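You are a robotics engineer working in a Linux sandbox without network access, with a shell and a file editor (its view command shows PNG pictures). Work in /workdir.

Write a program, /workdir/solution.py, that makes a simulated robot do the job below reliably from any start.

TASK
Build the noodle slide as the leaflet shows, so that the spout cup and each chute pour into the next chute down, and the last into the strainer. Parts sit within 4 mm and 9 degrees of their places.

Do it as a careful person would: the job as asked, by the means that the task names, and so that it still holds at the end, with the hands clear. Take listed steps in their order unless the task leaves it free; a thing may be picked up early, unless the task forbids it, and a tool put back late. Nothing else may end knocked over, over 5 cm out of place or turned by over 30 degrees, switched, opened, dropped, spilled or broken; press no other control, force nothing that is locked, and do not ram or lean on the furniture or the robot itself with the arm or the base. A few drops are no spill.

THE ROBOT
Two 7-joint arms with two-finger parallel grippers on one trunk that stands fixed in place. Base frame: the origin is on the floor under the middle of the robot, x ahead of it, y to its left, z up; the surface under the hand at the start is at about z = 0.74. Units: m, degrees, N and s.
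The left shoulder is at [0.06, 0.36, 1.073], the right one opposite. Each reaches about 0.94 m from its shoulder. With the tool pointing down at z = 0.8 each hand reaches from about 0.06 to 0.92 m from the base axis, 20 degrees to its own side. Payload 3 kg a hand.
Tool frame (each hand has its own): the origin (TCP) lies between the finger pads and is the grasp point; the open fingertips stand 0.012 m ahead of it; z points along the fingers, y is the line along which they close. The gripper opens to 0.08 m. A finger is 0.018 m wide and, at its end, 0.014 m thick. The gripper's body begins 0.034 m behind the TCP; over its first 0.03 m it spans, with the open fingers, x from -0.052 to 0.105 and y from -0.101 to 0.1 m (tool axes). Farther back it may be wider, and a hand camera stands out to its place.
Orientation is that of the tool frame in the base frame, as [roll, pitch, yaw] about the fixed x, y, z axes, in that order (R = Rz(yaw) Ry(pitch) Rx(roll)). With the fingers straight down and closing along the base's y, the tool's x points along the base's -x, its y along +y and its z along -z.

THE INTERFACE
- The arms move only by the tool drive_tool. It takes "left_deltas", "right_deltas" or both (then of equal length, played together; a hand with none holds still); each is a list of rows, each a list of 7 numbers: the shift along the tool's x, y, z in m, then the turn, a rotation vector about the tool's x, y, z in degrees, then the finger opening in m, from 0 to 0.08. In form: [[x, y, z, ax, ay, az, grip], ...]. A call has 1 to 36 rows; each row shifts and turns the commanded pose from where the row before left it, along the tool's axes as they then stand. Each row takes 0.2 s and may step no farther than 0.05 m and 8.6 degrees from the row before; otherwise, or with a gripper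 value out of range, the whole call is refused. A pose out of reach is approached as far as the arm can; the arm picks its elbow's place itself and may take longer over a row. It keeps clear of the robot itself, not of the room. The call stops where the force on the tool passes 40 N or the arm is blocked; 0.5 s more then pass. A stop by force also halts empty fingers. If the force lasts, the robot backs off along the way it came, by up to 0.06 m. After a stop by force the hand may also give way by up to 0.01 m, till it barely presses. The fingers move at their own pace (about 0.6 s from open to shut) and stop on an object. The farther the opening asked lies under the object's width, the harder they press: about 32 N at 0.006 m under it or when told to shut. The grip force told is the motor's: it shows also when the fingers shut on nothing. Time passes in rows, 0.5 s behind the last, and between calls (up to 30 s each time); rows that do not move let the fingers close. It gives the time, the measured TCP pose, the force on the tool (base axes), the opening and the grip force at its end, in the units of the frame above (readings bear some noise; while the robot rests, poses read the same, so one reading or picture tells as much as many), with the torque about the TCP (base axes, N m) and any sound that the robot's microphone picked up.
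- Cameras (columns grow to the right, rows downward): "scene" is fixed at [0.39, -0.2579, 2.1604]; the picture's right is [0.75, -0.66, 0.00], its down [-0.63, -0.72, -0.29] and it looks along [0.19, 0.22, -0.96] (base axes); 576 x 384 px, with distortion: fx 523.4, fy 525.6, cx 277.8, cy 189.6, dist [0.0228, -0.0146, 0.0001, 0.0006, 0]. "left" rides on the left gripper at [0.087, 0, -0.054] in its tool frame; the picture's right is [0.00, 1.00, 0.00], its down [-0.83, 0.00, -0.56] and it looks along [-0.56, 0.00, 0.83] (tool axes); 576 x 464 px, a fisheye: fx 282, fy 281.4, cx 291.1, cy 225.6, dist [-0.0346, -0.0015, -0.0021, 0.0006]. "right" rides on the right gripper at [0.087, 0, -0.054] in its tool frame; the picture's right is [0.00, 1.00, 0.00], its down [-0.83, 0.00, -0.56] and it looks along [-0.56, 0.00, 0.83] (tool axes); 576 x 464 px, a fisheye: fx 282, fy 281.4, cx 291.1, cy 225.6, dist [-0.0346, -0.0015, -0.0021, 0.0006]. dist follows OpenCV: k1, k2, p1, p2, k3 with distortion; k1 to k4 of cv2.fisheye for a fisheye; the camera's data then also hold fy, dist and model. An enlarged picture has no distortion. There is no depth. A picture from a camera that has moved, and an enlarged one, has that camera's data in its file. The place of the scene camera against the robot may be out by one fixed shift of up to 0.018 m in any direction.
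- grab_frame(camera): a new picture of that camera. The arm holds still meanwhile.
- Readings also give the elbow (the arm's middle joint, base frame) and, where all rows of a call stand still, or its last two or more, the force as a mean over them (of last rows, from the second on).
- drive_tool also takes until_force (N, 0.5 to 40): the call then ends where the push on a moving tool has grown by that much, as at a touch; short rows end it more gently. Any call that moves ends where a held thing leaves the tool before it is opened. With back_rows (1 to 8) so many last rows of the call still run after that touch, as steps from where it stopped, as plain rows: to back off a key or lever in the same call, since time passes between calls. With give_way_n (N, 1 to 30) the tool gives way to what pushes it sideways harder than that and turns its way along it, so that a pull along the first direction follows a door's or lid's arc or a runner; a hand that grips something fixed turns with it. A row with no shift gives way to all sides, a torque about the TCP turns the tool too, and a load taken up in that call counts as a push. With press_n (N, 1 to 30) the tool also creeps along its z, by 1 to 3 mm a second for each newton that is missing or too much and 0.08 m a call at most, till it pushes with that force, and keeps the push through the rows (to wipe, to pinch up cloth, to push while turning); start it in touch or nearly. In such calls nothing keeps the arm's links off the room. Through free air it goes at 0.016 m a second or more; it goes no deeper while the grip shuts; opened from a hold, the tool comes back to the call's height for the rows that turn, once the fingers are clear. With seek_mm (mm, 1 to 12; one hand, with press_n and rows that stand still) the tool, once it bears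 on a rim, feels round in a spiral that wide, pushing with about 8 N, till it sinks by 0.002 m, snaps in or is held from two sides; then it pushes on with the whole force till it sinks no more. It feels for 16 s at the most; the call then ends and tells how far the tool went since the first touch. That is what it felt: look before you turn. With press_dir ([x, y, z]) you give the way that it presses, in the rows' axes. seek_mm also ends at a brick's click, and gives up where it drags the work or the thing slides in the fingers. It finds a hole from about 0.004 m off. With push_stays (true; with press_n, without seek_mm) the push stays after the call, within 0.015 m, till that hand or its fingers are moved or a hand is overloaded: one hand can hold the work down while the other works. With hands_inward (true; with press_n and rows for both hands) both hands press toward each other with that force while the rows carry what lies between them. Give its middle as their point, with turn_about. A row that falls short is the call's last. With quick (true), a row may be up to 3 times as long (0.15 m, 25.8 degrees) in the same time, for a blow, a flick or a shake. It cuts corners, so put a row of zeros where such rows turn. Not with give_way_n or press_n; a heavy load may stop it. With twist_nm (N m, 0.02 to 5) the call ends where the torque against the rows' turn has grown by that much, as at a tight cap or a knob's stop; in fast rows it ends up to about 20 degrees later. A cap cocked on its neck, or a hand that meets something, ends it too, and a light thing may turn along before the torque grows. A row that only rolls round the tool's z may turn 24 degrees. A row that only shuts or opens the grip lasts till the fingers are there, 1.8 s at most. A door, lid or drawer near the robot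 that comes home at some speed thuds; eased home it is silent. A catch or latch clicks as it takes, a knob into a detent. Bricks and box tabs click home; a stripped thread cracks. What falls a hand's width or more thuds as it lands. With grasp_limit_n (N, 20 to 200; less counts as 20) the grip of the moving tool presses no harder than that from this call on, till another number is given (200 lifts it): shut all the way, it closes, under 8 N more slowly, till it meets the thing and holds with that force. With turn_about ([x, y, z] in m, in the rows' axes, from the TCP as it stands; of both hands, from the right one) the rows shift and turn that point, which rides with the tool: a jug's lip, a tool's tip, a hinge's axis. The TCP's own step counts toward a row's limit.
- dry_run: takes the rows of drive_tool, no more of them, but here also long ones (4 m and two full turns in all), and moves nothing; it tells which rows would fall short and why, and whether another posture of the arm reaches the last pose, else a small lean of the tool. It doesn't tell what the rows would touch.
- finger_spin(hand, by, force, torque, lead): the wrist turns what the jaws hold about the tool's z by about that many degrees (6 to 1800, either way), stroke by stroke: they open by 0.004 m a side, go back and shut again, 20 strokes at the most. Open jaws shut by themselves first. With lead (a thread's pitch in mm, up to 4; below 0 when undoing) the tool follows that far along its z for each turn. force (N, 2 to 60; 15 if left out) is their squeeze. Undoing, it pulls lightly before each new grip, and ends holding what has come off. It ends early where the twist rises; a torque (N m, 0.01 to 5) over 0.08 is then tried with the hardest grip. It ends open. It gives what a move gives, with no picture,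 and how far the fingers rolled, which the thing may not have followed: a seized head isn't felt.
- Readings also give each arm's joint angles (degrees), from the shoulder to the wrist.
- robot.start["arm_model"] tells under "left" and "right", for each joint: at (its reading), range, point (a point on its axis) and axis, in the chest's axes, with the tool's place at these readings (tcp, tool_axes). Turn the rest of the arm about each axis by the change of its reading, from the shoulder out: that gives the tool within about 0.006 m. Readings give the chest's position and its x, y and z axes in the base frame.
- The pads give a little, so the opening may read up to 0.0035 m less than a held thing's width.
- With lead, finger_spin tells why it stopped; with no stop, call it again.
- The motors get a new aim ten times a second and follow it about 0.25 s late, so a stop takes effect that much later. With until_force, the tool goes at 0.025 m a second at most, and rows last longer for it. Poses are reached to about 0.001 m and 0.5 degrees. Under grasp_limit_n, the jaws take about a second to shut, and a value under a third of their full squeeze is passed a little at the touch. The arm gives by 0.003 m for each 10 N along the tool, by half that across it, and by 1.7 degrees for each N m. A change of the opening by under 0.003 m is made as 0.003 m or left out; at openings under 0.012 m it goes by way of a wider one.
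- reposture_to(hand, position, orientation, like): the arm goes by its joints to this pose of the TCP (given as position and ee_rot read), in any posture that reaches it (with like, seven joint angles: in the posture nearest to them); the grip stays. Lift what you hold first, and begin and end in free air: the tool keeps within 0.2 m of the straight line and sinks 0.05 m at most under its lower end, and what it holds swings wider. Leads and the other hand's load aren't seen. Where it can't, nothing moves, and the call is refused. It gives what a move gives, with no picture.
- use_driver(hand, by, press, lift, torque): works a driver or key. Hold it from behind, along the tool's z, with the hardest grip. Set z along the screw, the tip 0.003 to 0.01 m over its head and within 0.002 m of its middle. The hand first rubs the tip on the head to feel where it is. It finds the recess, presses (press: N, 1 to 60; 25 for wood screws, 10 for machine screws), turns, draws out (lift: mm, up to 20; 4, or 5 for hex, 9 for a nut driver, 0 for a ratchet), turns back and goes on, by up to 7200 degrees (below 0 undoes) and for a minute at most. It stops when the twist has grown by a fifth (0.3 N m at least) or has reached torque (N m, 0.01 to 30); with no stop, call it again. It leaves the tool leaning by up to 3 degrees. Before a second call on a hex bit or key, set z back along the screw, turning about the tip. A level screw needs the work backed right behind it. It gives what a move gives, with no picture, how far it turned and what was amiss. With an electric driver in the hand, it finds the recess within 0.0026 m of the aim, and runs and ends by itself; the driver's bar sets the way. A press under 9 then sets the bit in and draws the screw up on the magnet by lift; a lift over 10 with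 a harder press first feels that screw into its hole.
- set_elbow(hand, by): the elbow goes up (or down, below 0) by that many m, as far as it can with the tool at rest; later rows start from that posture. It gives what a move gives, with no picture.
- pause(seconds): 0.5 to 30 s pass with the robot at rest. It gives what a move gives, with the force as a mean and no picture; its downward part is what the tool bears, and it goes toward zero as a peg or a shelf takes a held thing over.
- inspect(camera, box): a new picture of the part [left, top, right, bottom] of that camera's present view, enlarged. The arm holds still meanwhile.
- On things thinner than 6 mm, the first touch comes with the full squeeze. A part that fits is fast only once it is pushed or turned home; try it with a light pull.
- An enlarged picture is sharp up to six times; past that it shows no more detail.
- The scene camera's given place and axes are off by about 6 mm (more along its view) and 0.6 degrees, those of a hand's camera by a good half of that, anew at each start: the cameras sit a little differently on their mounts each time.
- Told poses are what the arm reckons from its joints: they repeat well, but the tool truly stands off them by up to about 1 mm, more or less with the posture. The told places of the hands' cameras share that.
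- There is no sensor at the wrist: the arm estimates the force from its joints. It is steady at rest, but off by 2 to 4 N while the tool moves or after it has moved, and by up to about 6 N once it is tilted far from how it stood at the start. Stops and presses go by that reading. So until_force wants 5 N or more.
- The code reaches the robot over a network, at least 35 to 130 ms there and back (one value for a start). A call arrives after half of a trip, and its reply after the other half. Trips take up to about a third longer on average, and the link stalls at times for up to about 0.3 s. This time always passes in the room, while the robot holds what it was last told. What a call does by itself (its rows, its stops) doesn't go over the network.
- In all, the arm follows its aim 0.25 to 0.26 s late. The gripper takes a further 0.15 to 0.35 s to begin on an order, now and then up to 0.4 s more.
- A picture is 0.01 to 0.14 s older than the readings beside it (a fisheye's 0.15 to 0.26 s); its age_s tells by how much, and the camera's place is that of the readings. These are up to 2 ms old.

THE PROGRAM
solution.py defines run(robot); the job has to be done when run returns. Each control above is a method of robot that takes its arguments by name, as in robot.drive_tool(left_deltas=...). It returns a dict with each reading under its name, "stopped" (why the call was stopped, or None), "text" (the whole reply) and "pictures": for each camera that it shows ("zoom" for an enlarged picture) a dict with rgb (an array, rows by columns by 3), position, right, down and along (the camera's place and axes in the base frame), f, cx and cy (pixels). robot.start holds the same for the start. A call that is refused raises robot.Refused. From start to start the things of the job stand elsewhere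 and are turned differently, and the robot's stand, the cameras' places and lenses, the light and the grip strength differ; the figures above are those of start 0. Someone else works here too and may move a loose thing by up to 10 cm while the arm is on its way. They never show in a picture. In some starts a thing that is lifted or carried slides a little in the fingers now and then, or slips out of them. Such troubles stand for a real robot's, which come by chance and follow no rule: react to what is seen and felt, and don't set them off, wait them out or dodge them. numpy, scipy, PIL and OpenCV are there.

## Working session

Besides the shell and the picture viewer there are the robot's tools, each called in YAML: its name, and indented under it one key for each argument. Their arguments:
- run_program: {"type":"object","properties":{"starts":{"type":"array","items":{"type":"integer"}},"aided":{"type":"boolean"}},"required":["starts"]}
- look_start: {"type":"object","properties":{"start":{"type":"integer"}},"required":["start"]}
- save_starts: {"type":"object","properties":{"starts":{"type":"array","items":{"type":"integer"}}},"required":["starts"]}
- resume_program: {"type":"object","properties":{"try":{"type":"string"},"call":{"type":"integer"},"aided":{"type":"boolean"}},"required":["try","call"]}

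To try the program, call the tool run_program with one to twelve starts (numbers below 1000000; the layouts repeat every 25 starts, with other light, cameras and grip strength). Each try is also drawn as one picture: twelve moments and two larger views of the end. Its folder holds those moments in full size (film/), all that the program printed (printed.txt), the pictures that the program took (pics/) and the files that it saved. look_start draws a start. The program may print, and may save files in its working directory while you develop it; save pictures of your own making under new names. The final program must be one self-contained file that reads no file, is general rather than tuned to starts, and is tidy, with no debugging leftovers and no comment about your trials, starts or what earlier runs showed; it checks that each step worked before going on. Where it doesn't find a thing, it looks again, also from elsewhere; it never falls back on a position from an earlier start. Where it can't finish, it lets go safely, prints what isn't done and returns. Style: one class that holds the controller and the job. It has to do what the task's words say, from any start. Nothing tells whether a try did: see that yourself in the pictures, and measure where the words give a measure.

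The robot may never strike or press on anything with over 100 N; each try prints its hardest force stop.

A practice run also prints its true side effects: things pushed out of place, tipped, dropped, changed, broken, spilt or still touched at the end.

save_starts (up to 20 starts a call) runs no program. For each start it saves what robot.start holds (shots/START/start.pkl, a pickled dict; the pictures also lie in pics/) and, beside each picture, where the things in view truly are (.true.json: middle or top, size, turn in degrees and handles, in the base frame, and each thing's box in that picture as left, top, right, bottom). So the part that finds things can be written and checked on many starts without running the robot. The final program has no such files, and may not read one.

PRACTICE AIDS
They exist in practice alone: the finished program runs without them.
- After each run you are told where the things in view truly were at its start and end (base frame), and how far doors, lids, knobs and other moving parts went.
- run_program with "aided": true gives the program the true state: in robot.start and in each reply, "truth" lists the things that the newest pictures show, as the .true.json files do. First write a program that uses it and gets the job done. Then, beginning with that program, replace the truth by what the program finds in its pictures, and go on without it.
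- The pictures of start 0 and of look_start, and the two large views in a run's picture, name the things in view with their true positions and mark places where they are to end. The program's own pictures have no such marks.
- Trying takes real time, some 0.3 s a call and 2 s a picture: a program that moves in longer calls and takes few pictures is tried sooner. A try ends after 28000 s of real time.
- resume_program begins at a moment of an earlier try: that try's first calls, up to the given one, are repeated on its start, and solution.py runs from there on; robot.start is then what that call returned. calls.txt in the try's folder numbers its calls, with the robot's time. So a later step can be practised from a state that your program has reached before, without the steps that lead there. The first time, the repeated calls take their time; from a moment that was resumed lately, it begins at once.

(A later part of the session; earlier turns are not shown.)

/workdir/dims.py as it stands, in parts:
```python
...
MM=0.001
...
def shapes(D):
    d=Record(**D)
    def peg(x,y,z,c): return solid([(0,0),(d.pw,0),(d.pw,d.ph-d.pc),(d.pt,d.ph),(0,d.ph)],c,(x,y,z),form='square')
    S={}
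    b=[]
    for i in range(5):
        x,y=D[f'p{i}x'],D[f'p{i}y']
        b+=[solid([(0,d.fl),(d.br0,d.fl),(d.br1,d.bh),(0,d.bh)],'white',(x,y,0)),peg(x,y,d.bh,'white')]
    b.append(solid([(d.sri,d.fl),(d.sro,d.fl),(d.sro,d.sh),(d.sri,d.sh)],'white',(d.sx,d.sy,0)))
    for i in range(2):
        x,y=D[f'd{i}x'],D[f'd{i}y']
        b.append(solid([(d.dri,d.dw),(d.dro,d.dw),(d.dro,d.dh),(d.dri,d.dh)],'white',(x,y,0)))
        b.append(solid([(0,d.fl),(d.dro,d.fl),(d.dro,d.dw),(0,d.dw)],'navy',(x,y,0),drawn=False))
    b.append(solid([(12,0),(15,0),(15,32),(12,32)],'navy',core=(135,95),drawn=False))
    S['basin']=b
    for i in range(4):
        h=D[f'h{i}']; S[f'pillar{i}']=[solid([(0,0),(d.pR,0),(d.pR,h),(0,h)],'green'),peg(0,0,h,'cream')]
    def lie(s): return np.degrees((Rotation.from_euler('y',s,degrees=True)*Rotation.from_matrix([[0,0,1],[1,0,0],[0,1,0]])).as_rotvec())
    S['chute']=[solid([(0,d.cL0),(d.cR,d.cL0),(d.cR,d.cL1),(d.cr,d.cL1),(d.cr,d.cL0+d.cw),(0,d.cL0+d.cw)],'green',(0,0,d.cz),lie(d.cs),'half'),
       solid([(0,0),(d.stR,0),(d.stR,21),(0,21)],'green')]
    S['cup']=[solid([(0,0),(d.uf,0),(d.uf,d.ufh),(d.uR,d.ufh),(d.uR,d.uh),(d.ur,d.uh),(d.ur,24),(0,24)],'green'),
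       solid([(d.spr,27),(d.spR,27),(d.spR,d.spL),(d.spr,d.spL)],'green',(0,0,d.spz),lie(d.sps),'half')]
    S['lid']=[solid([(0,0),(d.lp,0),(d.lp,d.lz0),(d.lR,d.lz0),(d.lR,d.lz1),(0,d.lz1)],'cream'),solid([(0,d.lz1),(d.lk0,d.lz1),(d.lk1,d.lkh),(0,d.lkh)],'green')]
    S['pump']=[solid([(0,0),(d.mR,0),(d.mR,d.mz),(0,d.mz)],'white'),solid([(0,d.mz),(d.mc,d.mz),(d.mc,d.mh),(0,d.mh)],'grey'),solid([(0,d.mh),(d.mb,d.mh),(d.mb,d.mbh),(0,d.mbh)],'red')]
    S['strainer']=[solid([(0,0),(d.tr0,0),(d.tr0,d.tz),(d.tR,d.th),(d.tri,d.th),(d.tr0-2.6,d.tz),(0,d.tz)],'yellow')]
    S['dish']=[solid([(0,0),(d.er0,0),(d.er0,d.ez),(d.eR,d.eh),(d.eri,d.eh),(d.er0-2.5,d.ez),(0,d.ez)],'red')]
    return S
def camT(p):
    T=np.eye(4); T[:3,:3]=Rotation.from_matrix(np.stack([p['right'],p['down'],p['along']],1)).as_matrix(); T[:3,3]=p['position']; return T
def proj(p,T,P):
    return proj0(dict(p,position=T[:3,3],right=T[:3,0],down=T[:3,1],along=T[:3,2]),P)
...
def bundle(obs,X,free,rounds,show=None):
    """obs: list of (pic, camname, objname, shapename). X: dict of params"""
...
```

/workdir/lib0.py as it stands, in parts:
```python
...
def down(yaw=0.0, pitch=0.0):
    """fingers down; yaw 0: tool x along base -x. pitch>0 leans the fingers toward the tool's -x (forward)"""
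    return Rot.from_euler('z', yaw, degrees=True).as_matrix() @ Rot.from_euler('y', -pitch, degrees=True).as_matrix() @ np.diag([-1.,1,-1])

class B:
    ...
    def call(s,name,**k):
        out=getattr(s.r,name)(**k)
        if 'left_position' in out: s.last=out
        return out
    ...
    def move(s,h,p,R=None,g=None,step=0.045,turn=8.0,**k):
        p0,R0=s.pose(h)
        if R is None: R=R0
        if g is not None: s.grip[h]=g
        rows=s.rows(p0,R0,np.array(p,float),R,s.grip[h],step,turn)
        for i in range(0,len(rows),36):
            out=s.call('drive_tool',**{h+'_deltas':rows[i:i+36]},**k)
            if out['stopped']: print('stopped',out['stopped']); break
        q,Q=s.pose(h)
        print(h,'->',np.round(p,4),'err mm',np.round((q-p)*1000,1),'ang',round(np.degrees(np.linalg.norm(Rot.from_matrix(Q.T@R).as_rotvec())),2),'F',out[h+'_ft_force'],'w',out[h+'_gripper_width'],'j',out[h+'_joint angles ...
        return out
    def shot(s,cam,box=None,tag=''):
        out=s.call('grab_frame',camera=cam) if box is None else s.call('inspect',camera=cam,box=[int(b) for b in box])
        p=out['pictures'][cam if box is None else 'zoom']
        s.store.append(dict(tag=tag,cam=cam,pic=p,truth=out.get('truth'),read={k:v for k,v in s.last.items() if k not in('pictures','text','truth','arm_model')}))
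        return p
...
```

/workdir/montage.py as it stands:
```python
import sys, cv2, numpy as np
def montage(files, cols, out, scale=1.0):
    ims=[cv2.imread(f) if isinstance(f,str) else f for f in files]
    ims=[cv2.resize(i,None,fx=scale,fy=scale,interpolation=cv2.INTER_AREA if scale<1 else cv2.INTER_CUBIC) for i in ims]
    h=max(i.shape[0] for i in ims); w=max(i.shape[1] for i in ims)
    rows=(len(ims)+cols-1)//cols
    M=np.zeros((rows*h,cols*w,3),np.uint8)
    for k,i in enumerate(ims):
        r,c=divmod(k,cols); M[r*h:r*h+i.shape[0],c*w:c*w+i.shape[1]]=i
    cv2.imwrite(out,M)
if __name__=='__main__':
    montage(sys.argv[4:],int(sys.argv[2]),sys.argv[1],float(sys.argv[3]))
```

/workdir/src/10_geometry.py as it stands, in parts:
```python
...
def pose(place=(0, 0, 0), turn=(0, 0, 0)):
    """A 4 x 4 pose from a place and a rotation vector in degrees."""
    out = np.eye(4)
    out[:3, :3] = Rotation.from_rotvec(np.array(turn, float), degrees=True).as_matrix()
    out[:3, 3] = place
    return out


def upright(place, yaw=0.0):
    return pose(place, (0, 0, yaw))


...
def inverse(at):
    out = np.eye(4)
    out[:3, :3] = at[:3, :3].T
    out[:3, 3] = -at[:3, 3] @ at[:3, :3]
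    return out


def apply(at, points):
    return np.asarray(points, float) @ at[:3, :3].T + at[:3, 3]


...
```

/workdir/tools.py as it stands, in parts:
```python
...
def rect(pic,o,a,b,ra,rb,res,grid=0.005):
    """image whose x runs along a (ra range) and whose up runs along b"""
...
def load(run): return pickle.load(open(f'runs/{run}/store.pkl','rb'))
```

View /workdir/v/a.png

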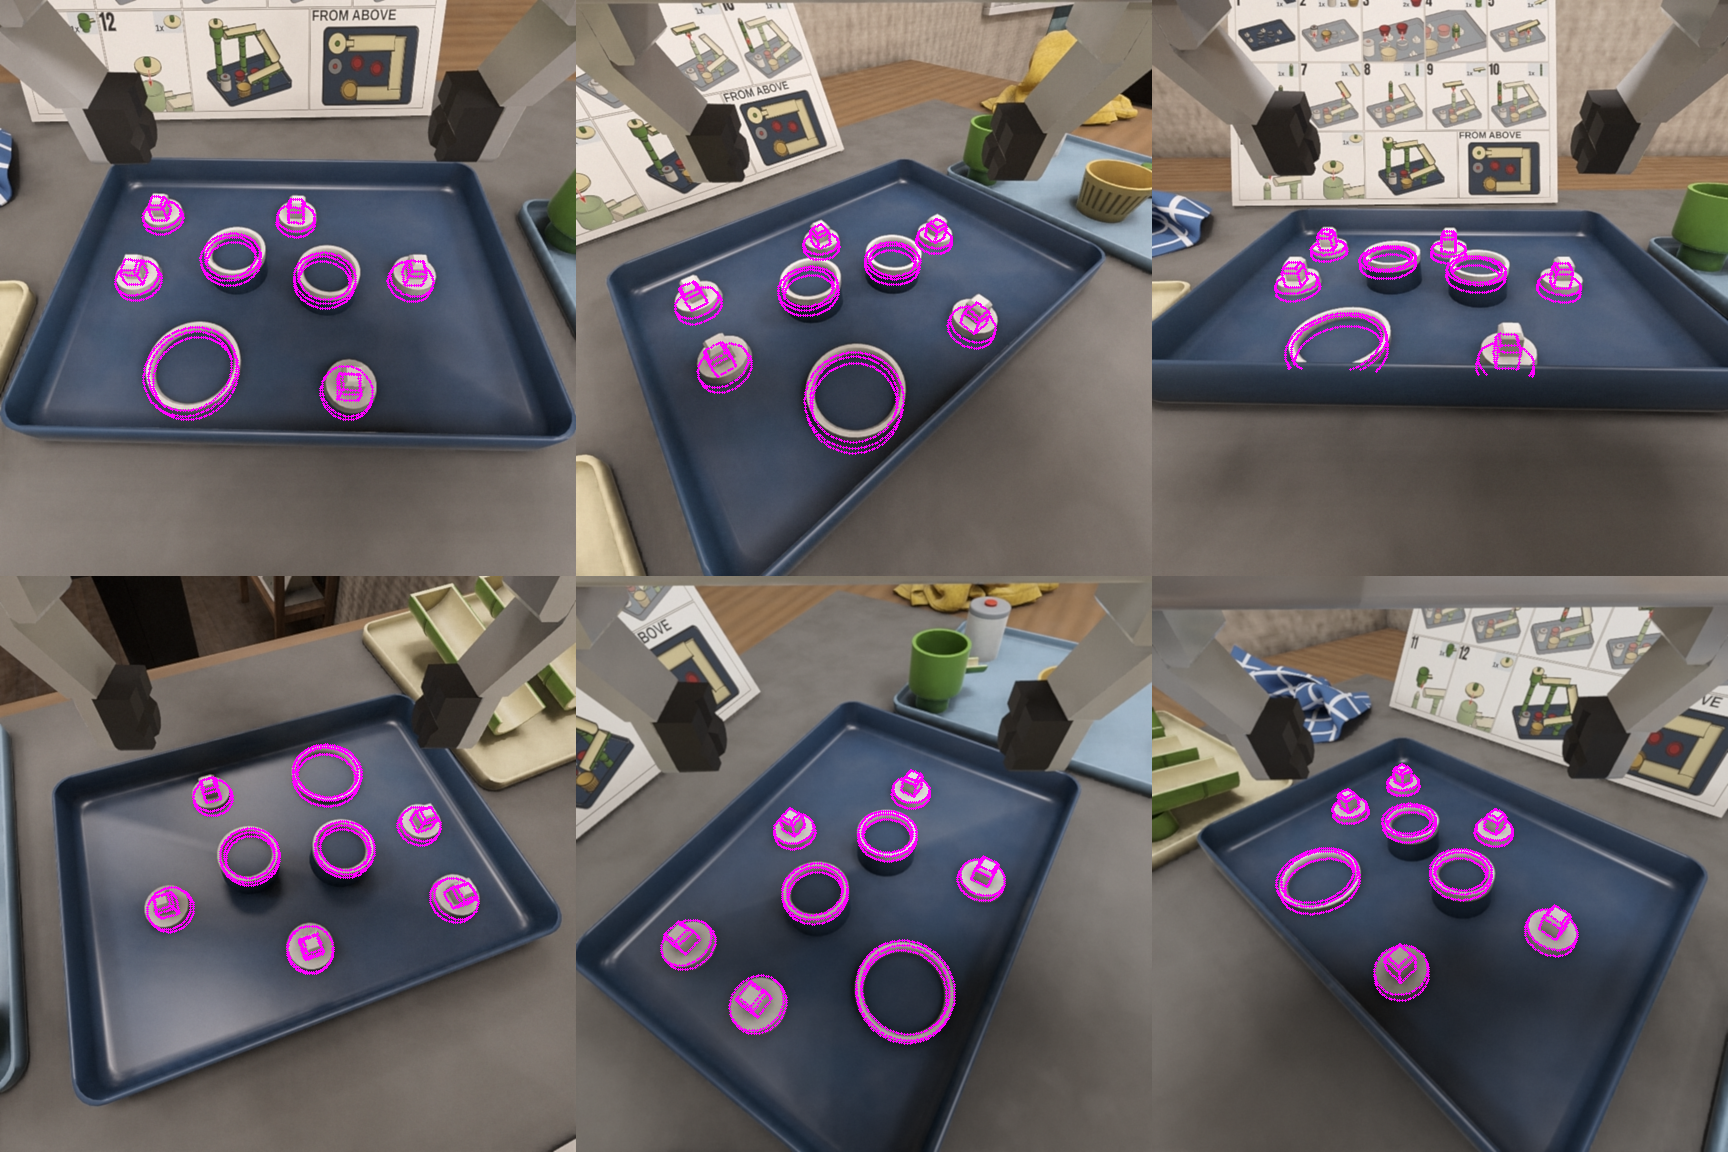

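```bash
cd /workdir; cat > fit1.py <<'E'
from dims import *
from tools import load,montage
from scipy.optimize import least_squares
st=load('011_start0')
X=dict(D); 
for c in ('R','L'):
    for k in 'xyzabc': X[c+k]=0
X.update(B_x=765,B_y=31,B_z=740,B_w=-92)
obs=[]
for i in list(range(1,14,2))+list(range(36,45,2)):
    p=st[i]['pic']; p['vid']=i; obs.append((p,st[i]['cam'][0].upper(),'B','basin'))
    for k in 'xyz': X[f'v{i}{k}']=0
cam={c+k:(4 if k in 'xyz' else 0.4) for c in 'RL' for k in 'xyzabc'}
pat={k:3 for k in 'p0x p0y p1x p1y p2x p2y p3x p3y p4x p4y sx sy d0x d0y d1x d1y'.split()}
hh={k:2 for k in 'fl br0 br1 bh pw pt ph pc sro sri sh dro dri dh dw'.split()}
vv={k:0.5 for k in X if k[0]=='v'}
def box(uv): return np.r_[uv.min(0),uv.max(0)]
def feats(X):
    S=shapes({k:X[k] for k in D})['basin']
    a=np.linspace(0,2*np.pi,48,endpoint=False); F=[]
    for g in [S[0:2],S[2:4],S[4:6],S[6:8],S[8:10],S[10:11],S[11:12],S[13:14]]:
        P=[]
        for b in g:
            for r,z in b.outline:
                if b.form=='square': q=np.array([[r,r,z],[r,-r,z],[-r,r,z],[-r,-r,z]])
                else: q=np.stack([r*np.cos(a),r*np.sin(a),z+0*a],1)
                P.append(apply(b.pose,q))
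        F.append(np.concatenate(P))
    return F
def boxes(X,o,F):
    p,c,ob,sh=o
    T=camT(p)@pose([X[c+k]*MM for k in 'xyz'],[X[c+k] for k in 'abc'])
    A=upright([X[ob+'_x']*MM,X[ob+'_y']*MM,X[ob+'_z']*MM],X[ob+'_w'])
    return np.array([box(proj(p,T,apply(A,f))) for f in F])
M=[]
F=feats(X)
for o in obs:
    m=(o[0]['rgb'][...,0]>115).astype(np.uint8)
    n,l,s,c=cv2.connectedComponentsWithStats(m)
    bb=np.c_[s[:,0]-.5,s[:,1]-.5,s[:,0]+s[:,2]-.5,s[:,1]+s[:,3]-.5]
    pb=boxes(X,o,F); d=np.abs(pb[:,None]-bb[None]).max(2); k=d.argmin(1)
    M.append((bb[k],d.min(1)<18)); print(d.min(1).round())
free={**cam,**pat,**{k:hh[k] for k in 'fl bh sh dh dw ph'.split()}}
names=list(free); x0=np.array([X[k] for k in names],float); sg=np.array(list(free.values()))
def res(x):
    Y=dict(X);Y.update(zip(names,x));F=feats(Y)
    return np.concatenate([(boxes(Y,o,F)-m)[ok].ravel() for o,(m,ok) in zip(obs,M)]+[(x-x0)/sg])
r=least_squares(res,x0,loss='soft_l1',max_nfev=20)
X.update(zip(names,r.x)); print(np.median(np.abs(r.fun)),dict(zip(names,r.x.round(2).tolist())))
ims=bundle(obs,X,{**cam,**pat,**hh,**vv},[2,2,2,1.5,1.5,1.5,1,1,1],show=[0,3,4,6,8,10])
print({k:float(round(X[k],2)) for k in vv})
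pickle.dump(X,open('X1.pkl','wb'))
montage(ims,3,'v/a.png')
E
time python3 fit1.py
```

```text
[ 6.  7.  8. 13.  8. 13.  9. 10.]
[ 5.  6.  8.  7.  5. 10.  8.  8.]
[33.  7. 13.  8. 58.  9. 57.  5.]
[10.  9.  8. 15. 17. 20. 16. 11.]
[ 6. 59.  9. 26.  7. 29.  9. 70.]
[ 4.  6.  7.  8.  7. 10.  9.  9.]
[10.  8.  9. 56.  9. 33.  5. 65.]
[5. 6. 6. 7. 5. 5. 7. 5.]
[4. 6. 5. 6. 6. 4. 3. 3.]
[4. 4. 4. 6. 7. 5. 2. 2.]
[4. 5. 4. 5. 3. 6. 7. 6.]
[5. 6. 6. 6. 5. 3. 6. 6.]
0.684763493176888 {'Rx': 2.28, 'Ry': -6.72, 'Rz': -2.02, 'Ra': -0.54, 'Rb': -0.18, 'Rc': 0.23, 'Lx': 0.23, 'Ly': 0.76, 'Lz': -2.3, 'La': -0.61, 'Lb': 0.17, 'Lc': -0.14, 'p0x': -106.05, 'p0y': 64.96, 'p1x': 4.65, 'p1y': 65.95, 'p2x': 90.56, 'p2y': 8.35, 'p3x': 39.02, 'p3y': -74.81, 'p4x': -110.47, 'p4y': 2.5, 'sx': -58.39, 'sy': -64.7, 'd0x': -38.64, 'd0y': 11.39, 'd1x': 25.76, 'd1y': -3.98, 'fl': 6.73, 'bh': 10.48, 'sh': 10.84, 'dh': 29.79, 'dw': 22.89, 'ph': 15.6}
range 2 med 0.613 maxstep 1.17
range 2 med 0.473 maxstep 1.15
range 2 med 0.308 maxstep 0.85
range 1.5 med 0.206 maxstep 0.37
range 1.5 med 0.161 maxstep 0.26
range 1.5 med 0.139 maxstep 0.19
range 1 med 0.127 maxstep 0.07
range 1 med 0.119 maxstep 0.05
range 1 med 0.115 maxstep 0.03
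Rx=2.67(0.37) Ry=-4.17(0.47) Rz=-2.12(1.16) Ra=-0.23(0.03) Rb=-0.29(0.07) Rc=0.46(0.07) Lx=-0.92(0.40) Ly=4.86(0.47) Lz=-2.97(1.22) La=-0.05(0.04) Lb=0.40(0.06) Lc=0.15(0.08) p0x=-105.45(0.53) p0y=65.41(0.40) p1x=4.45(0.22) p1y=66.03(0.37) p2x=89.68(0.44) p2y=8.56(0.24) p3x=38.18(0.27) p3y=-74.65(0.37) p4x=-110.12(0.53) p4y=3.46(0.25) sx=-57.79(0.33) sy=-64.17(0.34) d0x=-38.23(0.25) d0y=11.86(0.21) d1x=25.75(0.22) d1y=-3.75(0.19) fl=6.18(0.66) br0=15.87(0.08) br1=15.22(0.07) bh=12.28(0.65) pw=6.03(0.04) pt=4.46(0.05) ph=15.15(0.11) pc=3.16(0.11) sro=28.79(0.13) sri=25.07(0.12) sh=12.34(0.65) dro=21.08(0.10) dri=17.28(0.09) dh=30.25(0.63) dw=24.23(0.64)
{'v1x': -0.25, 'v1y': 0.23, 'v1z': -0.22, 'v3x': -0.14, 'v3y': 0.39, 'v3z': -0.11, 'v5x': 0.28, 'v5y': 0.46, 'v5z': 0.15, 'v7x': -0.51, 'v7y': 0.4, 'v7z': -0.07, 'v9x': -0.16, 'v9y': 0.48, 'v9z': 0.16, 'v11x': -0.08, 'v11y': 0.23, 'v11z': -0.03, 'v13x': 0.04, 'v13y': 0.93, 'v13z': -0.01, 'v36x': -0.17, 'v36y': -0.75, 'v36z': -0.03, 'v38x': 0.6, 'v38y': -0.51, 'v38z': -0.09, 'v40x': 0.94, 'v40y': -0.7, 'v40z': -0.14, 'v42x': -0.56, 'v42y': -0.97, 'v42z': -0.11, 'v44x': -0.07, 'v44y': -0.2, 'v44z': 0.22}
real	0m42.682s
user	0m47.374s
sys	0m0.477s
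```

```bash
cd /workdir; cat > fit2.py <<'E'
from dims import *
from tools import load,montage
st=load('011_start0'); s5=load('005_start0')
X=pickle.load(open('X1.pkl','rb'))
obs=[]
def add(st,i,ob,sh,vid):
    p=st[i]['pic']; p['vid']=vid; obs.append((p,st[i]['cam'][0].upper(),ob,sh))
    for k in 'xyz': X.setdefault(f'v{vid}{k}',0)
def obj(n,x,y,w): X.update({n+'_x':x,n+'_y':y,n+'_z':743.7,n+'_w':w})
obj('cup',809.7,-192.2,-128);obj('lid',684,-308,0);obj('pump',804,-319,0);obj('str',690,-225,0);obj('dish',568,-222,0)
obj('c0',649.4,251,2);obj('c1',679.4,257,2);obj('q0',724,476,2);obj('q1',668,473,2);obj('q3',556,468,2);obj('q2',612,471,2)
for i in (14,19,24):
    for k,(ob,sh) in enumerate((('cup','cup'),('lid','lid'),('pump','pump'),('str','strainer'))): add(st,i+1+k,ob,sh,i)
for k,(ob,sh) in enumerate((('cup','cup'),('lid','lid'),('pump','pump'),('str','strainer'))): add(s5,1+k,ob,sh,100)
for i in (30,32,34): add(st,i,'dish','dish',i)
nR=len(obs)
for i in (46,51,56,58): add(st,i,'c1','chute',i)
add(s5,12,'c0','chute',112)
for i in (47,52): add(st,i,'q0','pillar0',i-1); add(st,i+1,'q1','pillar1',i-1); add(st,i+2,'q3','pillar3',i-1)
for q in range(4): add(s5,13,f'q{q}',f'pillar{q}',112)
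poses={f'{n}_{k}':1.5 for n in 'cup lid pump str dish c0 c1 q0 q1 q2 q3'.split() for k in 'xy'}; poses.update(cup_w=1,c0_w=.5,c1_w=.5)
vv={f'v{o[0]["vid"]}{k}':0.6 for o in obs for k in 'xyz'}
dm={k:1.0 for k in list(D)[list(D).index('cR'):] if k not in ('cg',)}
bundle(obs,X,{**poses,**vv,'Rz':3,'Lz':3},[5,4,3,3,2,2])
ims=bundle(obs,X,{**poses,**vv,**dm,'Rz':3,'Lz':3},[3,2,2,1.5,1.5,1,1],show=[4,13,14,15,17,19,21,22,25,26,12,1])
print({k:float(round(X[k],2)) for k in vv})
pickle.dump(X,open('X2.pkl','wb'))
montage(ims,4,'v/a.png',0.85)
E
time python3 fit2.py
```

```text
range 5 med 0.585 maxstep 2.72
range 4 med 0.43 maxstep 1.33
range 3 med 0.36 maxstep 0.61
range 3 med 0.349 maxstep 0.46
range 2 med 0.314 maxstep 0.62
range 2 med 0.308 maxstep 0.14
cup_x=810.82(0.33) cup_y=-191.92(0.29) lid_x=684.41(0.32) lid_y=-308.25(0.29) pump_x=804.31(0.33) pump_y=-319.42(0.29) str_x=690.08(0.32) str_y=-225.21(0.29) dish_x=567.41(0.37) dish_y=-221.99(0.38) c0_x=649.11(0.32) c0_y=249.36(0.41) c1_x=679.25(0.27) c1_y=257.12(0.29) q0_x=724.63(0.31) q0_y=479.07(0.55) q1_x=668.03(0.28) q1_y=475.70(0.58) q2_x=611.75(0.30) q2_y=472.49(1.36) q3_x=555.24(0.28) q3_y=471.51(0.49) cup_w=-128.90(0.17) c0_w=0.92(0.15) c1_w=1.90(0.06) Rz=-1.84(0.31) Lz=-4.54(0.37)
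range 3 med 0.338 maxstep 1.01
range 2 med 0.168 maxstep 0.59
range 2 med 0.138 maxstep 0.44
range 1.5 med 0.115 maxstep 0.25
range 1.5 med 0.105 maxstep 0.25
range 1 med 0.095 maxstep 0.14
range 1 med 0.09 maxstep 0.09
cup_x=810.76(0.44) cup_y=-192.05(0.40) lid_x=684.37(0.41) lid_y=-308.41(0.34) pump_x=804.67(0.42) pump_y=-319.48(0.36) str_x=690.50(0.39) str_y=-225.18(0.32) dish_x=567.48(0.40) dish_y=-222.04(0.38) c0_x=649.40(0.33) c0_y=251.59(0.46) c1_x=679.56(0.32) c1_y=257.59(0.30) q0_x=724.41(0.37) q0_y=478.11(0.78) q1_x=668.08(0.29) q1_y=475.39(0.75) q2_x=611.92(0.31) q2_y=472.53(1.33) q3_x=555.55(0.37) q3_y=470.81(0.63) cup_w=-129.06(0.22) c0_w=1.98(0.19) c1_w=2.34(0.05) cR=23.08(0.09) cr=19.92(0.09) cL0=-75.62(0.27) cL1=75.04(0.37) cw=3.45(0.12) cs=7.94(0.07) cz=42.90(0.18) stR=15.26(0.16) pR=12.71(0.04) h0=34.95(0.26) h1=83.26(0.32) h2=133.28(0.39) h3=168.90(0.50) uf=17.05(0.16) ufh=17.10(0.40) uR=27.02(0.12) ur=23.89(0.12) uh=62.09(0.25) spz=41.63(0.50) spR=7.95(0.13) spr=6.15(0.19) spL=52.73(0.42) sps=7.12(0.65) lR=27.90(0.12) lz0=6.84(0.29) lz1=10.73(0.14) lp=23.06(0.42) lk0=6.74(0.15) lk1=7.72(0.13) lkh=24.07(0.26) mR=22.10(0.11) mz=45.87(0.21) mc=22.35(0.12) mh=51.24(0.24) mb=6.78(0.13) mbh=54.61(0.26) tr0=22.52(0.12) tz=7.47(0.37) tR=31.08(0.13) tri=28.44(0.12) th=40.18(0.18) er0=14.99(0.19) ez=5.70(0.44) eR=21.65(0.17) eri=19.15(0.16) eh=26.84(0.34) Rz=-1.56(1.08) Lz=-4.13(0.71)
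{'v14x': -0.02, 'v14y': -0.29, 'v14z': 0.33, 'v19x': -0.29, 'v19y': 1.54, 'v19z': -0.21, 'v24x': 0.39, 'v24y': -1.07, 'v24z': -0.22, 'v100x': -0.49, 'v100y': -0.03, 'v100z': -0.08, 'v30x': 0.28, 'v30y': 0.01, 'v30z': -0.97, 'v32x': -0.54, 'v32y': -0.52, 'v32z': -0.39, 'v34x': 0.34, 'v34y': 0.51, 'v34z': -0.62, 'v46x': 0.23, 'v46y': -0.46, 'v46z': -0.75, 'v51x': -0.34, 'v51y': -0.44, 'v51z': -0.41, 'v56x': -0.24, 'v56y': 0.02, 'v56z': -0.18, 'v58x': 0.26, 'v58y': 0.08, 'v58z': -0.44, 'v112x': 0.07, 'v112y': -0.8, 'v112z': -0.59}
real	0m17.526s
user	0m31.673s
sys	0m0.553s
```

View /workdir/v/a.png

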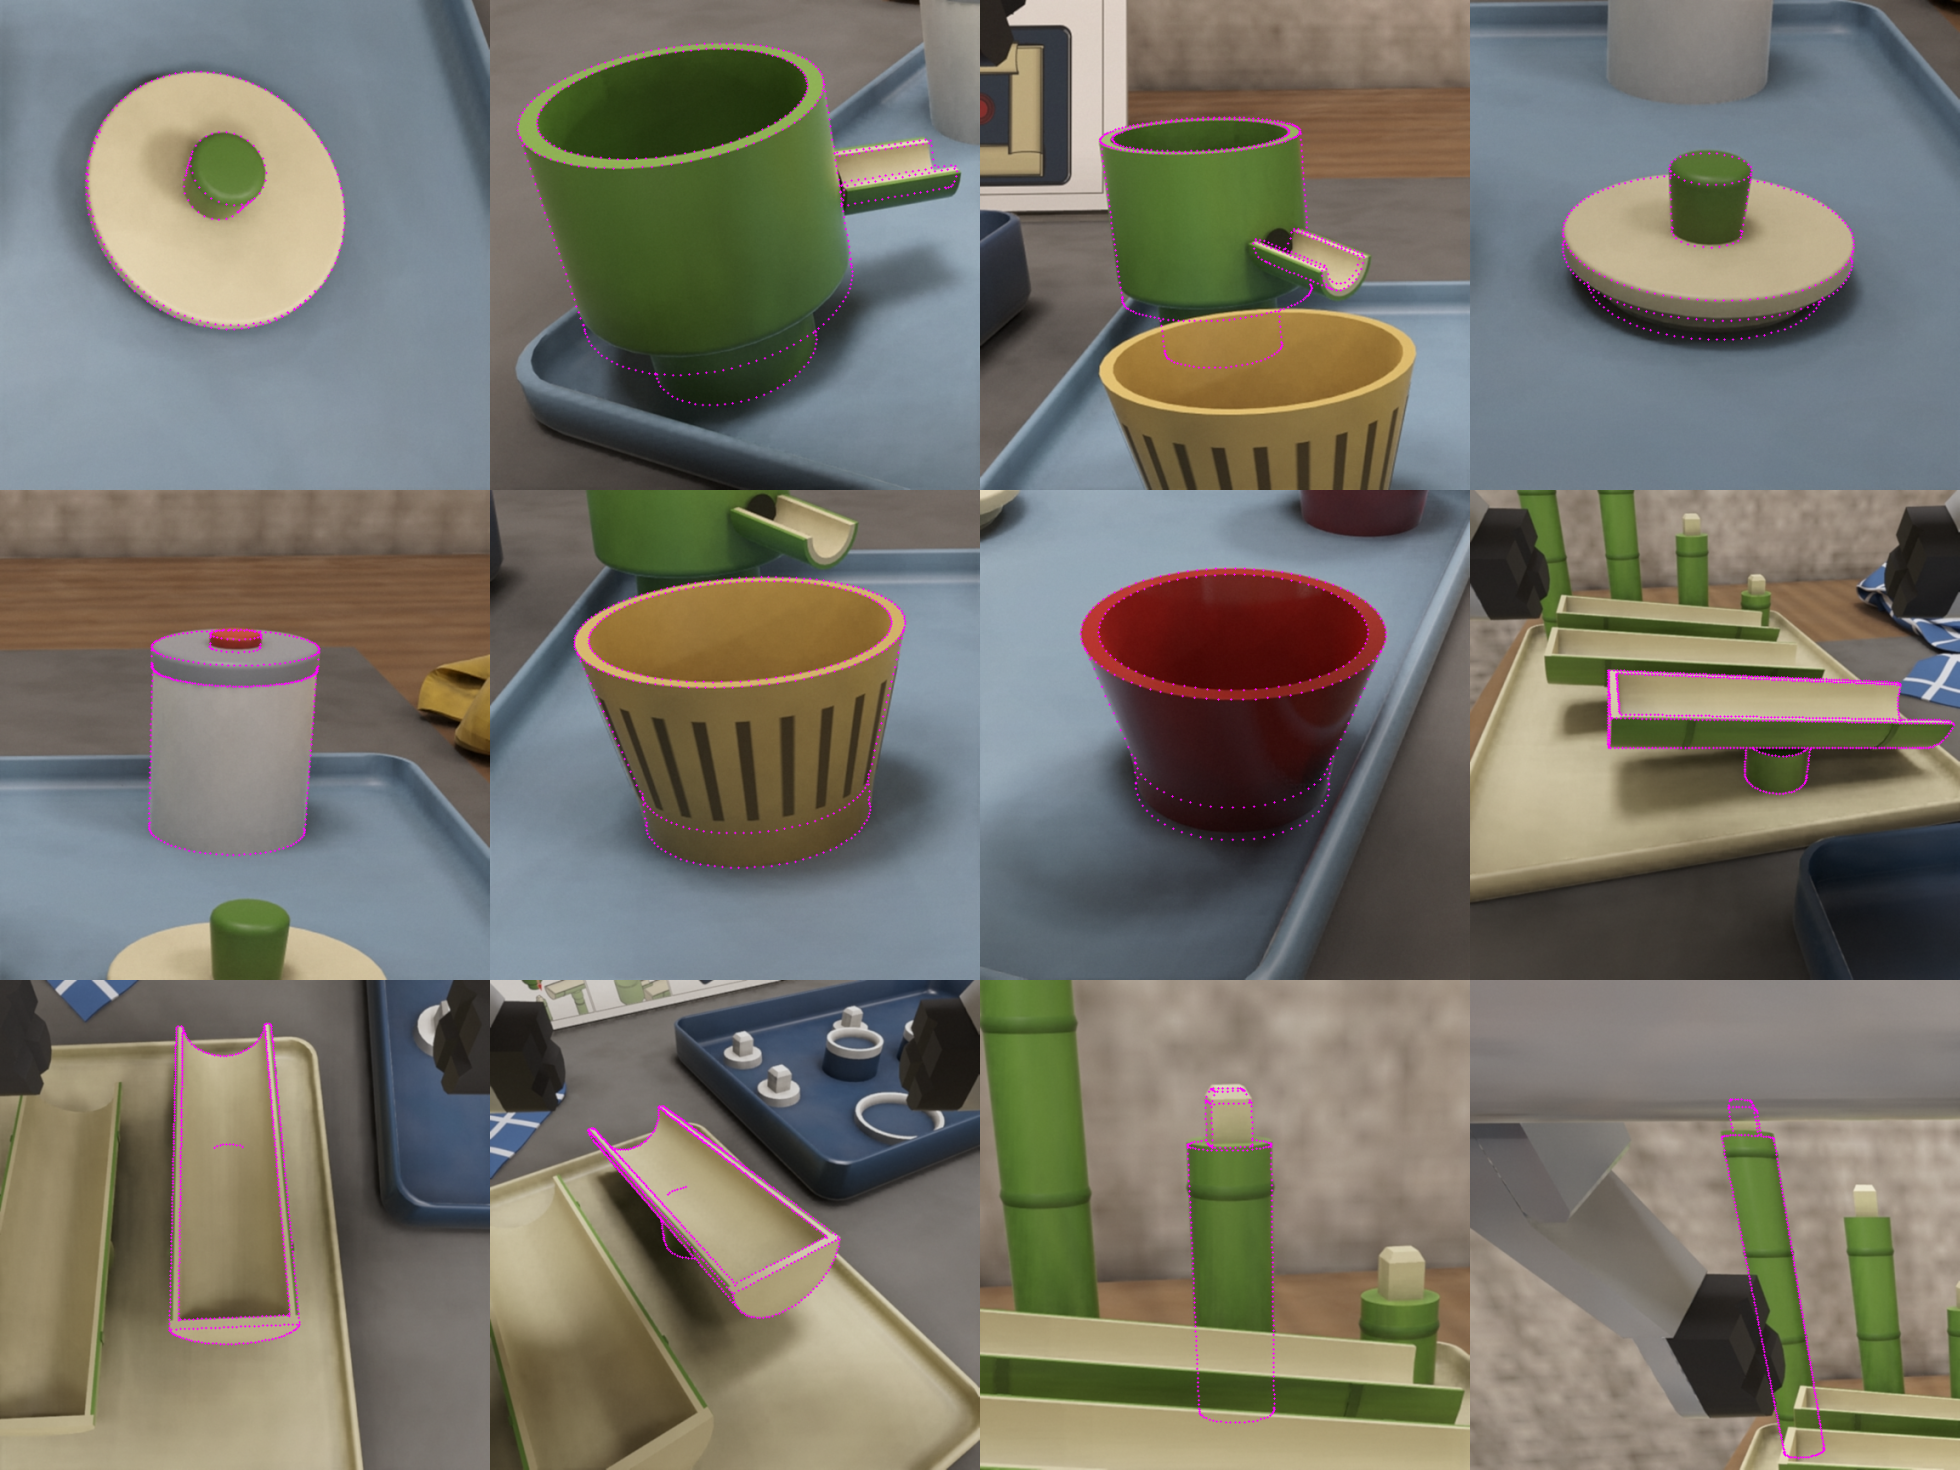

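```bash
cd /workdir; python3 - <<'E'
from dims import *
from tools import *
X=pickle.load(open('X2.pkl','rb'))
st=load('007_start0')
def fix(p,c='R'):
    T=camT(p)@pose([X[c+k]*MM for k in 'xyz'],[X[c+k] for k in 'abc'])
    return dict(p,position=T[:3,3],right=T[:3,0],down=T[:3,1],along=T[:3,2])
def tool(e,h):
    return np.array(e['read'][h+'_position']),Rotation.from_euler('xyz',e['read'][h+'_ee_rot'],degrees=True).as_matrix()
ims=[]
p,R=tool(st[1],'left'); ims.append(rect(fix(st[1]['pic']),p,R[:,0],-R[:,2],(-.08,.2),(-.02,.32),0.0005,0.01))
p,R=tool(st[4],'left'); ims.append(rect(fix(st[4]['pic']),p,R[:,1],-R[:,2],(-.14,.14),(-.02,.32),0.0005,0.01))
p,R=tool(st[8],'left'); a=rect(fix(st[8]['pic']),p-0.009*R[:,0],R[:,1],-R[:,2],(-.05,.05),(-.015,.04),0.00016,0.005)
p,R=tool(st[2],'left'); b=rect(fix(st[2]['pic']),p-0.052*R[:,1],R[:,0],-R[:,2],(-.05,.05),(-.015,.04),0.00016,0.005)
ims.append(np.concatenate([a,b]))
montage(ims,3,'v/a.png')
for e in st:
    if e['pic'].get('model') and e['cam']!='scene':
        p,R=tool(e,e['cam']); T=np.eye(4);T[:3,:3]=R;T[:3,3]=p
        M=inverse(T)@camT(e['pic']); print(M[:3,3].round(4),M[:3,2].round(4),M[:3,0].round(4))
E
```

```text
[ 0.0862 -0.0004 -0.0544] [-5.612e-01 -2.000e-04  8.277e-01] [-9.e-04  1.e+00 -3.e-04]
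[ 0.0862 -0.0003 -0.0544] [-5.612e-01 -1.000e-04  8.277e-01] [-8.e-04  1.e+00 -4.e-04]
[ 0.0862 -0.0003 -0.0544] [-5.612e-01 -1.000e-04  8.277e-01] [-8.e-04  1.e+00 -5.e-04]
[ 0.0862 -0.0003 -0.0544] [-5.612e-01 -1.000e-04  8.277e-01] [-8.e-04  1.e+00 -5.e-04]
[ 0.0862 -0.0003 -0.0544] [-5.612e-01 -1.000e-04  8.277e-01] [-8.e-04  1.e+00 -5.e-04]
[ 0.0862 -0.0003 -0.0544] [-5.612e-01 -1.000e-04  8.277e-01] [-8.e-04  1.e+00 -5.e-04]
[ 0.0863 -0.0003 -0.054 ] [-5.616e-01 -1.000e-04  8.274e-01] [-2.e-04  1.e+00 -0.e+00]
[ 0.0874 -0.0005 -0.0538] [-0.5632  0.0009  0.8263] [ 6.e-04  1.e+00 -6.e-04]
```

View /workdir/v/a.png

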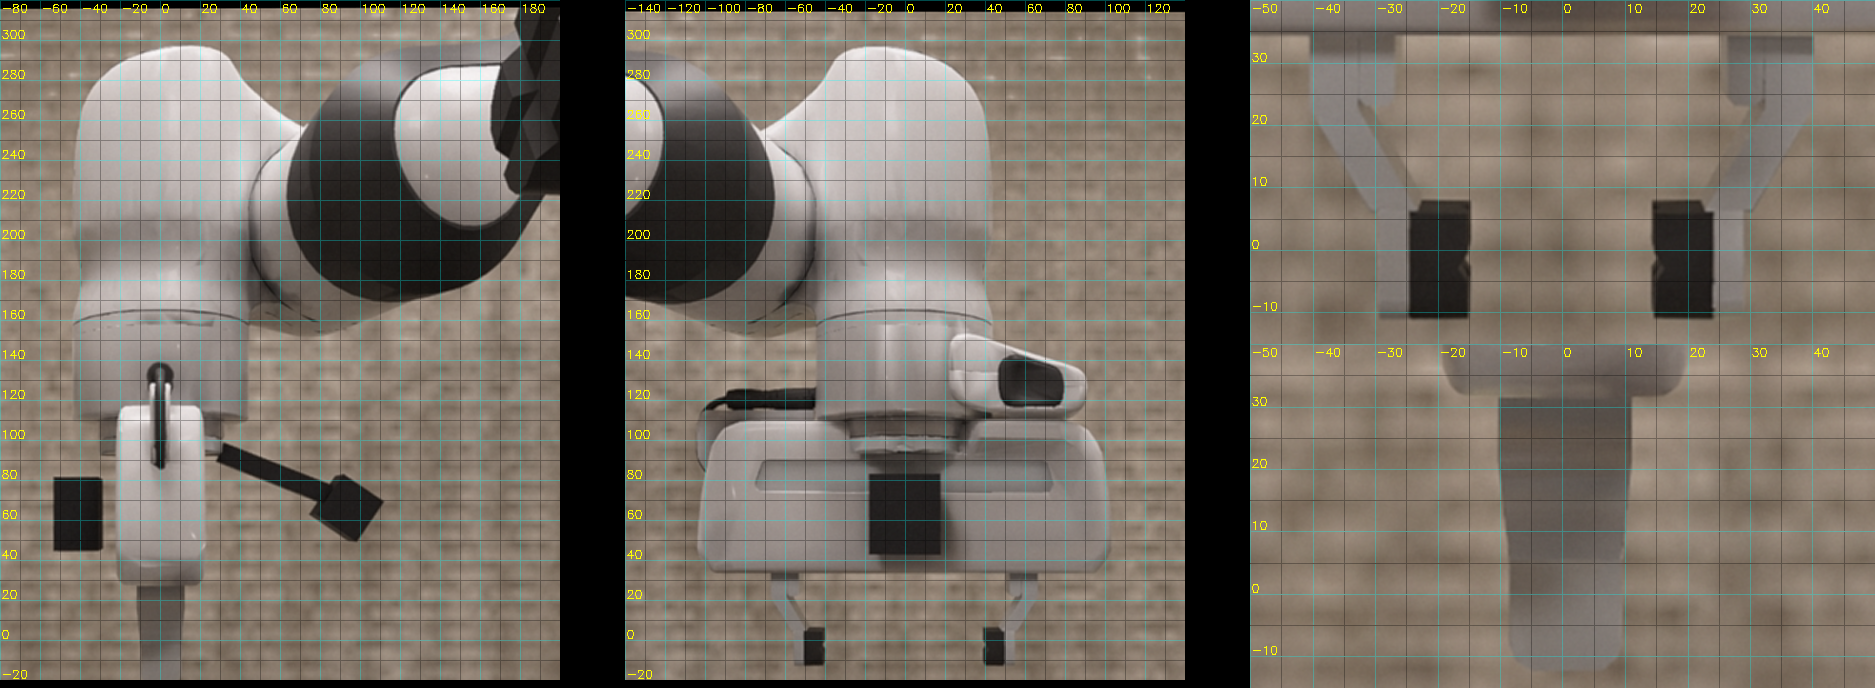

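```bash
cd /workdir; cat lib0.py > solution.py; cat >> solution.py <<'E'

def run(robot):
    b=B(robot)
    np.set_printoptions(precision=2,suppress=True,linewidth=200)
    t0=time.time()
    b.move('left',[0.5,0.4,1.1],down(0))
    b.move('right',[0.7,-0.1,0.95],down(0))
    def cam():
        p=b.shot('right'); R=np.stack([p['right'],p['down'],p['along']],1)
        a=np.radians(34.2); M=np.array([[0,-np.cos(a),-np.sin(a)],[1,0,0],[0,-np.sin(a),np.cos(a)]])
        Rt=Rot.from_matrix(R).as_matrix()@M.T
        return p['position']-Rt@np.array([0.0866,0,-0.054]),Rt
    def rel(p,R): return (p-[0.7,-0.1,0.95])*1000, np.degrees(Rot.from_matrix(R@down(0).T).as_rotvec())
    def rep(tag): print(tag,'tool',*rel(*b.pose('right')),'cam',*rel(*cam()),b.last['clock'],round(time.time()-t0,1))
    rep('first')
    for d in ([0,0,0],[0,0,0],[0.001,0,0],[0.001,0,0],[-0.001,0,0],[-0.001,0,0],[0,0.001,0],[0,-0.001,0],[0,0,0.03],[0,0,-0.03],[0.03,0,0],[-0.03,0,0],[0,0.03,0],[0,-0.03,0]):
        b.call('drive_tool',right_deltas=[[*d,0,0,0,0.08]]); rep(str(d))
    b.call('pause',seconds=1); rep('pause')
    o=robot.dry_run(right_deltas=[[-0.1,0,0,0,0,0,0.08]]*3); print(o)
    o=robot.dry_run(right_deltas=[[0,0,0,0,0,100,0.08]]); print(o)
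    o=robot.dry_run(right_deltas=[[0,0,0,0,0,10,0.08]]); print(o)
    o=b.call('set_elbow',hand='right',by=0.2); print(o['text'][:200],o['right_joint angles'],o['clock']);rep('elbow')
    o=b.call('reposture_to',hand='right',position=[0.6,-0.3,1.1],orientation=[180,0,0],like=[5,5,0,120,0,55,-175]); print(o['text'][:200],o['right_joint angles'],o['clock'],o['right_position'],o['right_ee_rot'])
E
```

```text
(no output)
```

run_program:
  starts: [0]
  aided: true

```text
start 0: the program ran to its end; ended at 27 s after 39 calls; force stops 0; side effects: none; picture: runs/012_start0/film.png
truly, at the start (base frame, m): noodle basin middle [0.765, 0.031, 0.756], turned -92.0 degrees; shortest pillar middle [0.724, 0.476, 0.769], turned 2.0 degrees; short pillar middle [0.668, 0.473, 0.793], turned 2.0 degrees; tall pillar middle [0.612, 0.471, 0.818], turned 2.0 degrees; tallest pillar middle [0.556, 0.468, 0.836], turned 2.0 degrees; bamboo chute middle [0.648, 0.251, 0.77], turned 2.0 degrees; bamboo chute middle [0.644, 0.327, 0.77], turned 2.0 degrees; bamboo chute middle [0.641, 0.403, 0.77], turned 2.0 degrees; spout cup middle [0.802, -0.202, 0.775], turned -128.0 degrees; spout cup lid middle [0.684, -0.308, 0.756], turned 176.0 degrees; water pump middle [0.804, -0.319, 0.771], turned 115.0 degrees; noodle strainer middle [0.69, -0.225, 0.764], turned -180.0 degrees; relish dish middle [0.568, -0.222, 0.757], turned 70.0 degrees; relish dish middle [0.577, -0.347, 0.757], turned 42.0 degrees; blue tray middle [0.695, -0.27, 0.747], turned -90.0 degrees; cream tray middle [0.645, 0.357, 0.747], turned 2.0 degrees
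truly, at the end (base frame, m): noodle basin middle [0.765, 0.031, 0.756], turned -92.0 degrees; shortest pillar middle [0.724, 0.476, 0.769], turned 2.0 degrees; short pillar middle [0.668, 0.473, 0.793], turned 2.0 degrees; tall pillar middle [0.612, 0.471, 0.818], turned 2.0 degrees; tallest pillar middle [0.556, 0.468, 0.836], turned 2.0 degrees; bamboo chute middle [0.648, 0.251, 0.77], turned 2.0 degrees; bamboo chute middle [0.644, 0.327, 0.77], turned 2.0 degrees; bamboo chute middle [0.641, 0.403, 0.77], turned 2.0 degrees; spout cup middle [0.802, -0.202, 0.775], turned -128.0 degrees; spout cup lid middle [0.684, -0.308, 0.756], turned 176.0 degrees; water pump middle [0.804, -0.319, 0.771], turned 115.0 degrees; noodle strainer middle [0.69, -0.225, 0.764], turned -180.0 degrees; relish dish middle [0.568, -0.222, 0.757], turned 70.0 degrees; relish dish middle [0.577, -0.347, 0.757], turned 42.0 degrees; blue tray middle [0.695, -0.27, 0.747], turned -90.0 degrees; cream tray middle [0.645, 0.357, 0.747], turned 2.0 degrees
l pillar', 'centre': [0.612, 0.471, 0.818], 'size': [0.026, 0.026, 0.148], 'yaw': 2.0, 'tilt': 0, 'foot_top_z': [0.744, 0.892]}, {'name': 'tallest pillar', 'centre': [0.556, 0.468, 0.836], 'size': [0.026, 0.026, 0.185], 'yaw': 2.0, 'tilt': 0, 'foot_top_z': [0.744, 0.929]}, {'name': 'bamboo chute', 'centre': [0.648, 0.251, 0.77], 'size': [0.152, 0.046, 0.053], 'yaw': 2.0, 'tilt': 0, 'foot_top_z': [0.744, 0.797]}, {'name': 'bamboo chute', 'centre': [0.644, 0.327, 0.77], 'size': [0.152, 0.046, 0.053], 'yaw': 2.0, 'tilt': 0, 'foot_top_z': [0.744, 0.797]}, {'name': 'bamboo chute', 'centre': [0.641, 0.403, 0.77], 'size': [0.152, 0.046, 0.053], 'yaw': 2.0, 'tilt': 0, 'foot_top_z': [0.744, 0.797]}, {'name': 'spout cup', 'centre': [0.802, -0.202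, 0.775], 'size': [0.079, 0.054, 0.062], 'yaw': -128.0, 'tilt': 0, 'foot_top_z': [0.744, 0.806]}, {'name': 'spout cup lid', 'centre': [0.684, -0.308, 0.756], 'size': [0.056, 0.056, 0.025], 'yaw': 176.0, 'tilt': 0, 'foot_top_z': [0.744, 0.769]}, {'name': 'water pump', 'centre': [0.804, -0.319, 0.771], 'size': [0.045, 0.045, 0.055], 'yaw': 115.0, 'tilt': 0, 'foot_top_z': [0.744, 0.799]}, {'name': 'noodle strainer', 'centre': [0.69, -0.225, 0.764], 'size': [0.062, 0.062, 0.041], 'yaw': -180.0, 'tilt': 0, 'foot_top_z': [0.744, 0.785]}, {'name': 'relish dish', 'centre': [0.568, -0.222, 0.757], 'size': [0.044, 0.042, 0.027], 'yaw': 70.0, 'tilt': 0, 'foot_top_z': [0.744, 0.771]}, {'name': 'relish dish', 'centre': [0.577, -0.347, 0.757], 'size': [0.044, 0.042, 0.027], 'yaw': 42.0, 'tilt': 0, 'foot_top_z': [0.744, 0.771]}, {'name': 'blue tray', 'centre': [0.695, -0.27, 0.747], 'size': [0.22, 0.3, 0.014], 'yaw': -90.0, 'tilt': 0, 'foot_top_z': [0.74, 0.754]}, {'name': 'cream tray', 'centre': [0.645, 0.357, 0.747], 'size': [0.23, 0.3, 0.014], 'yaw': 2.0, 'tilt': 0, 'foot_top_z': [0.74, 0.754]}], 'pictures': {}}
clock: 20.9
left_position: [0.5002, 0.4003, 1.1001]
left_ee_rot: [-180.0, 0.0, -180.0]
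left_ft_force: [-1.2, -1.3, 0.1]
left_moment: [0.06, -0.2, 0.1]
left_gripper_width: 0.08
left_finger_force: 0.1
l [17.3, 32.0, 5.9, 91.2, -3.7, 57.0, 24.3] 20.9
elbow tool [0.2 0.8 0.4] [-0.  -0.   0.1] cam [0.46 0.31 0.44] [-0.03  0.04  0.02] 20.9 51.1
clock: 27.2
left_position: [0.5002, 0.4003, 1.1001]
left_ee_rot: [-180.0, 0.0, -180.0]
left_ft_force: [0.1, -1.0, 0.4]
left_moment: [0.01, -0.17, 0.06]
left_gripper_width: 0.08
left_finger_force: 0.2
 [6.5, -1.9, -0.1, 116.5, 0.1, 65.4, -173.7] 27.2 [0.6003, -0.2995, 1.0996] [-179.9, 0.0, 0.0]
```

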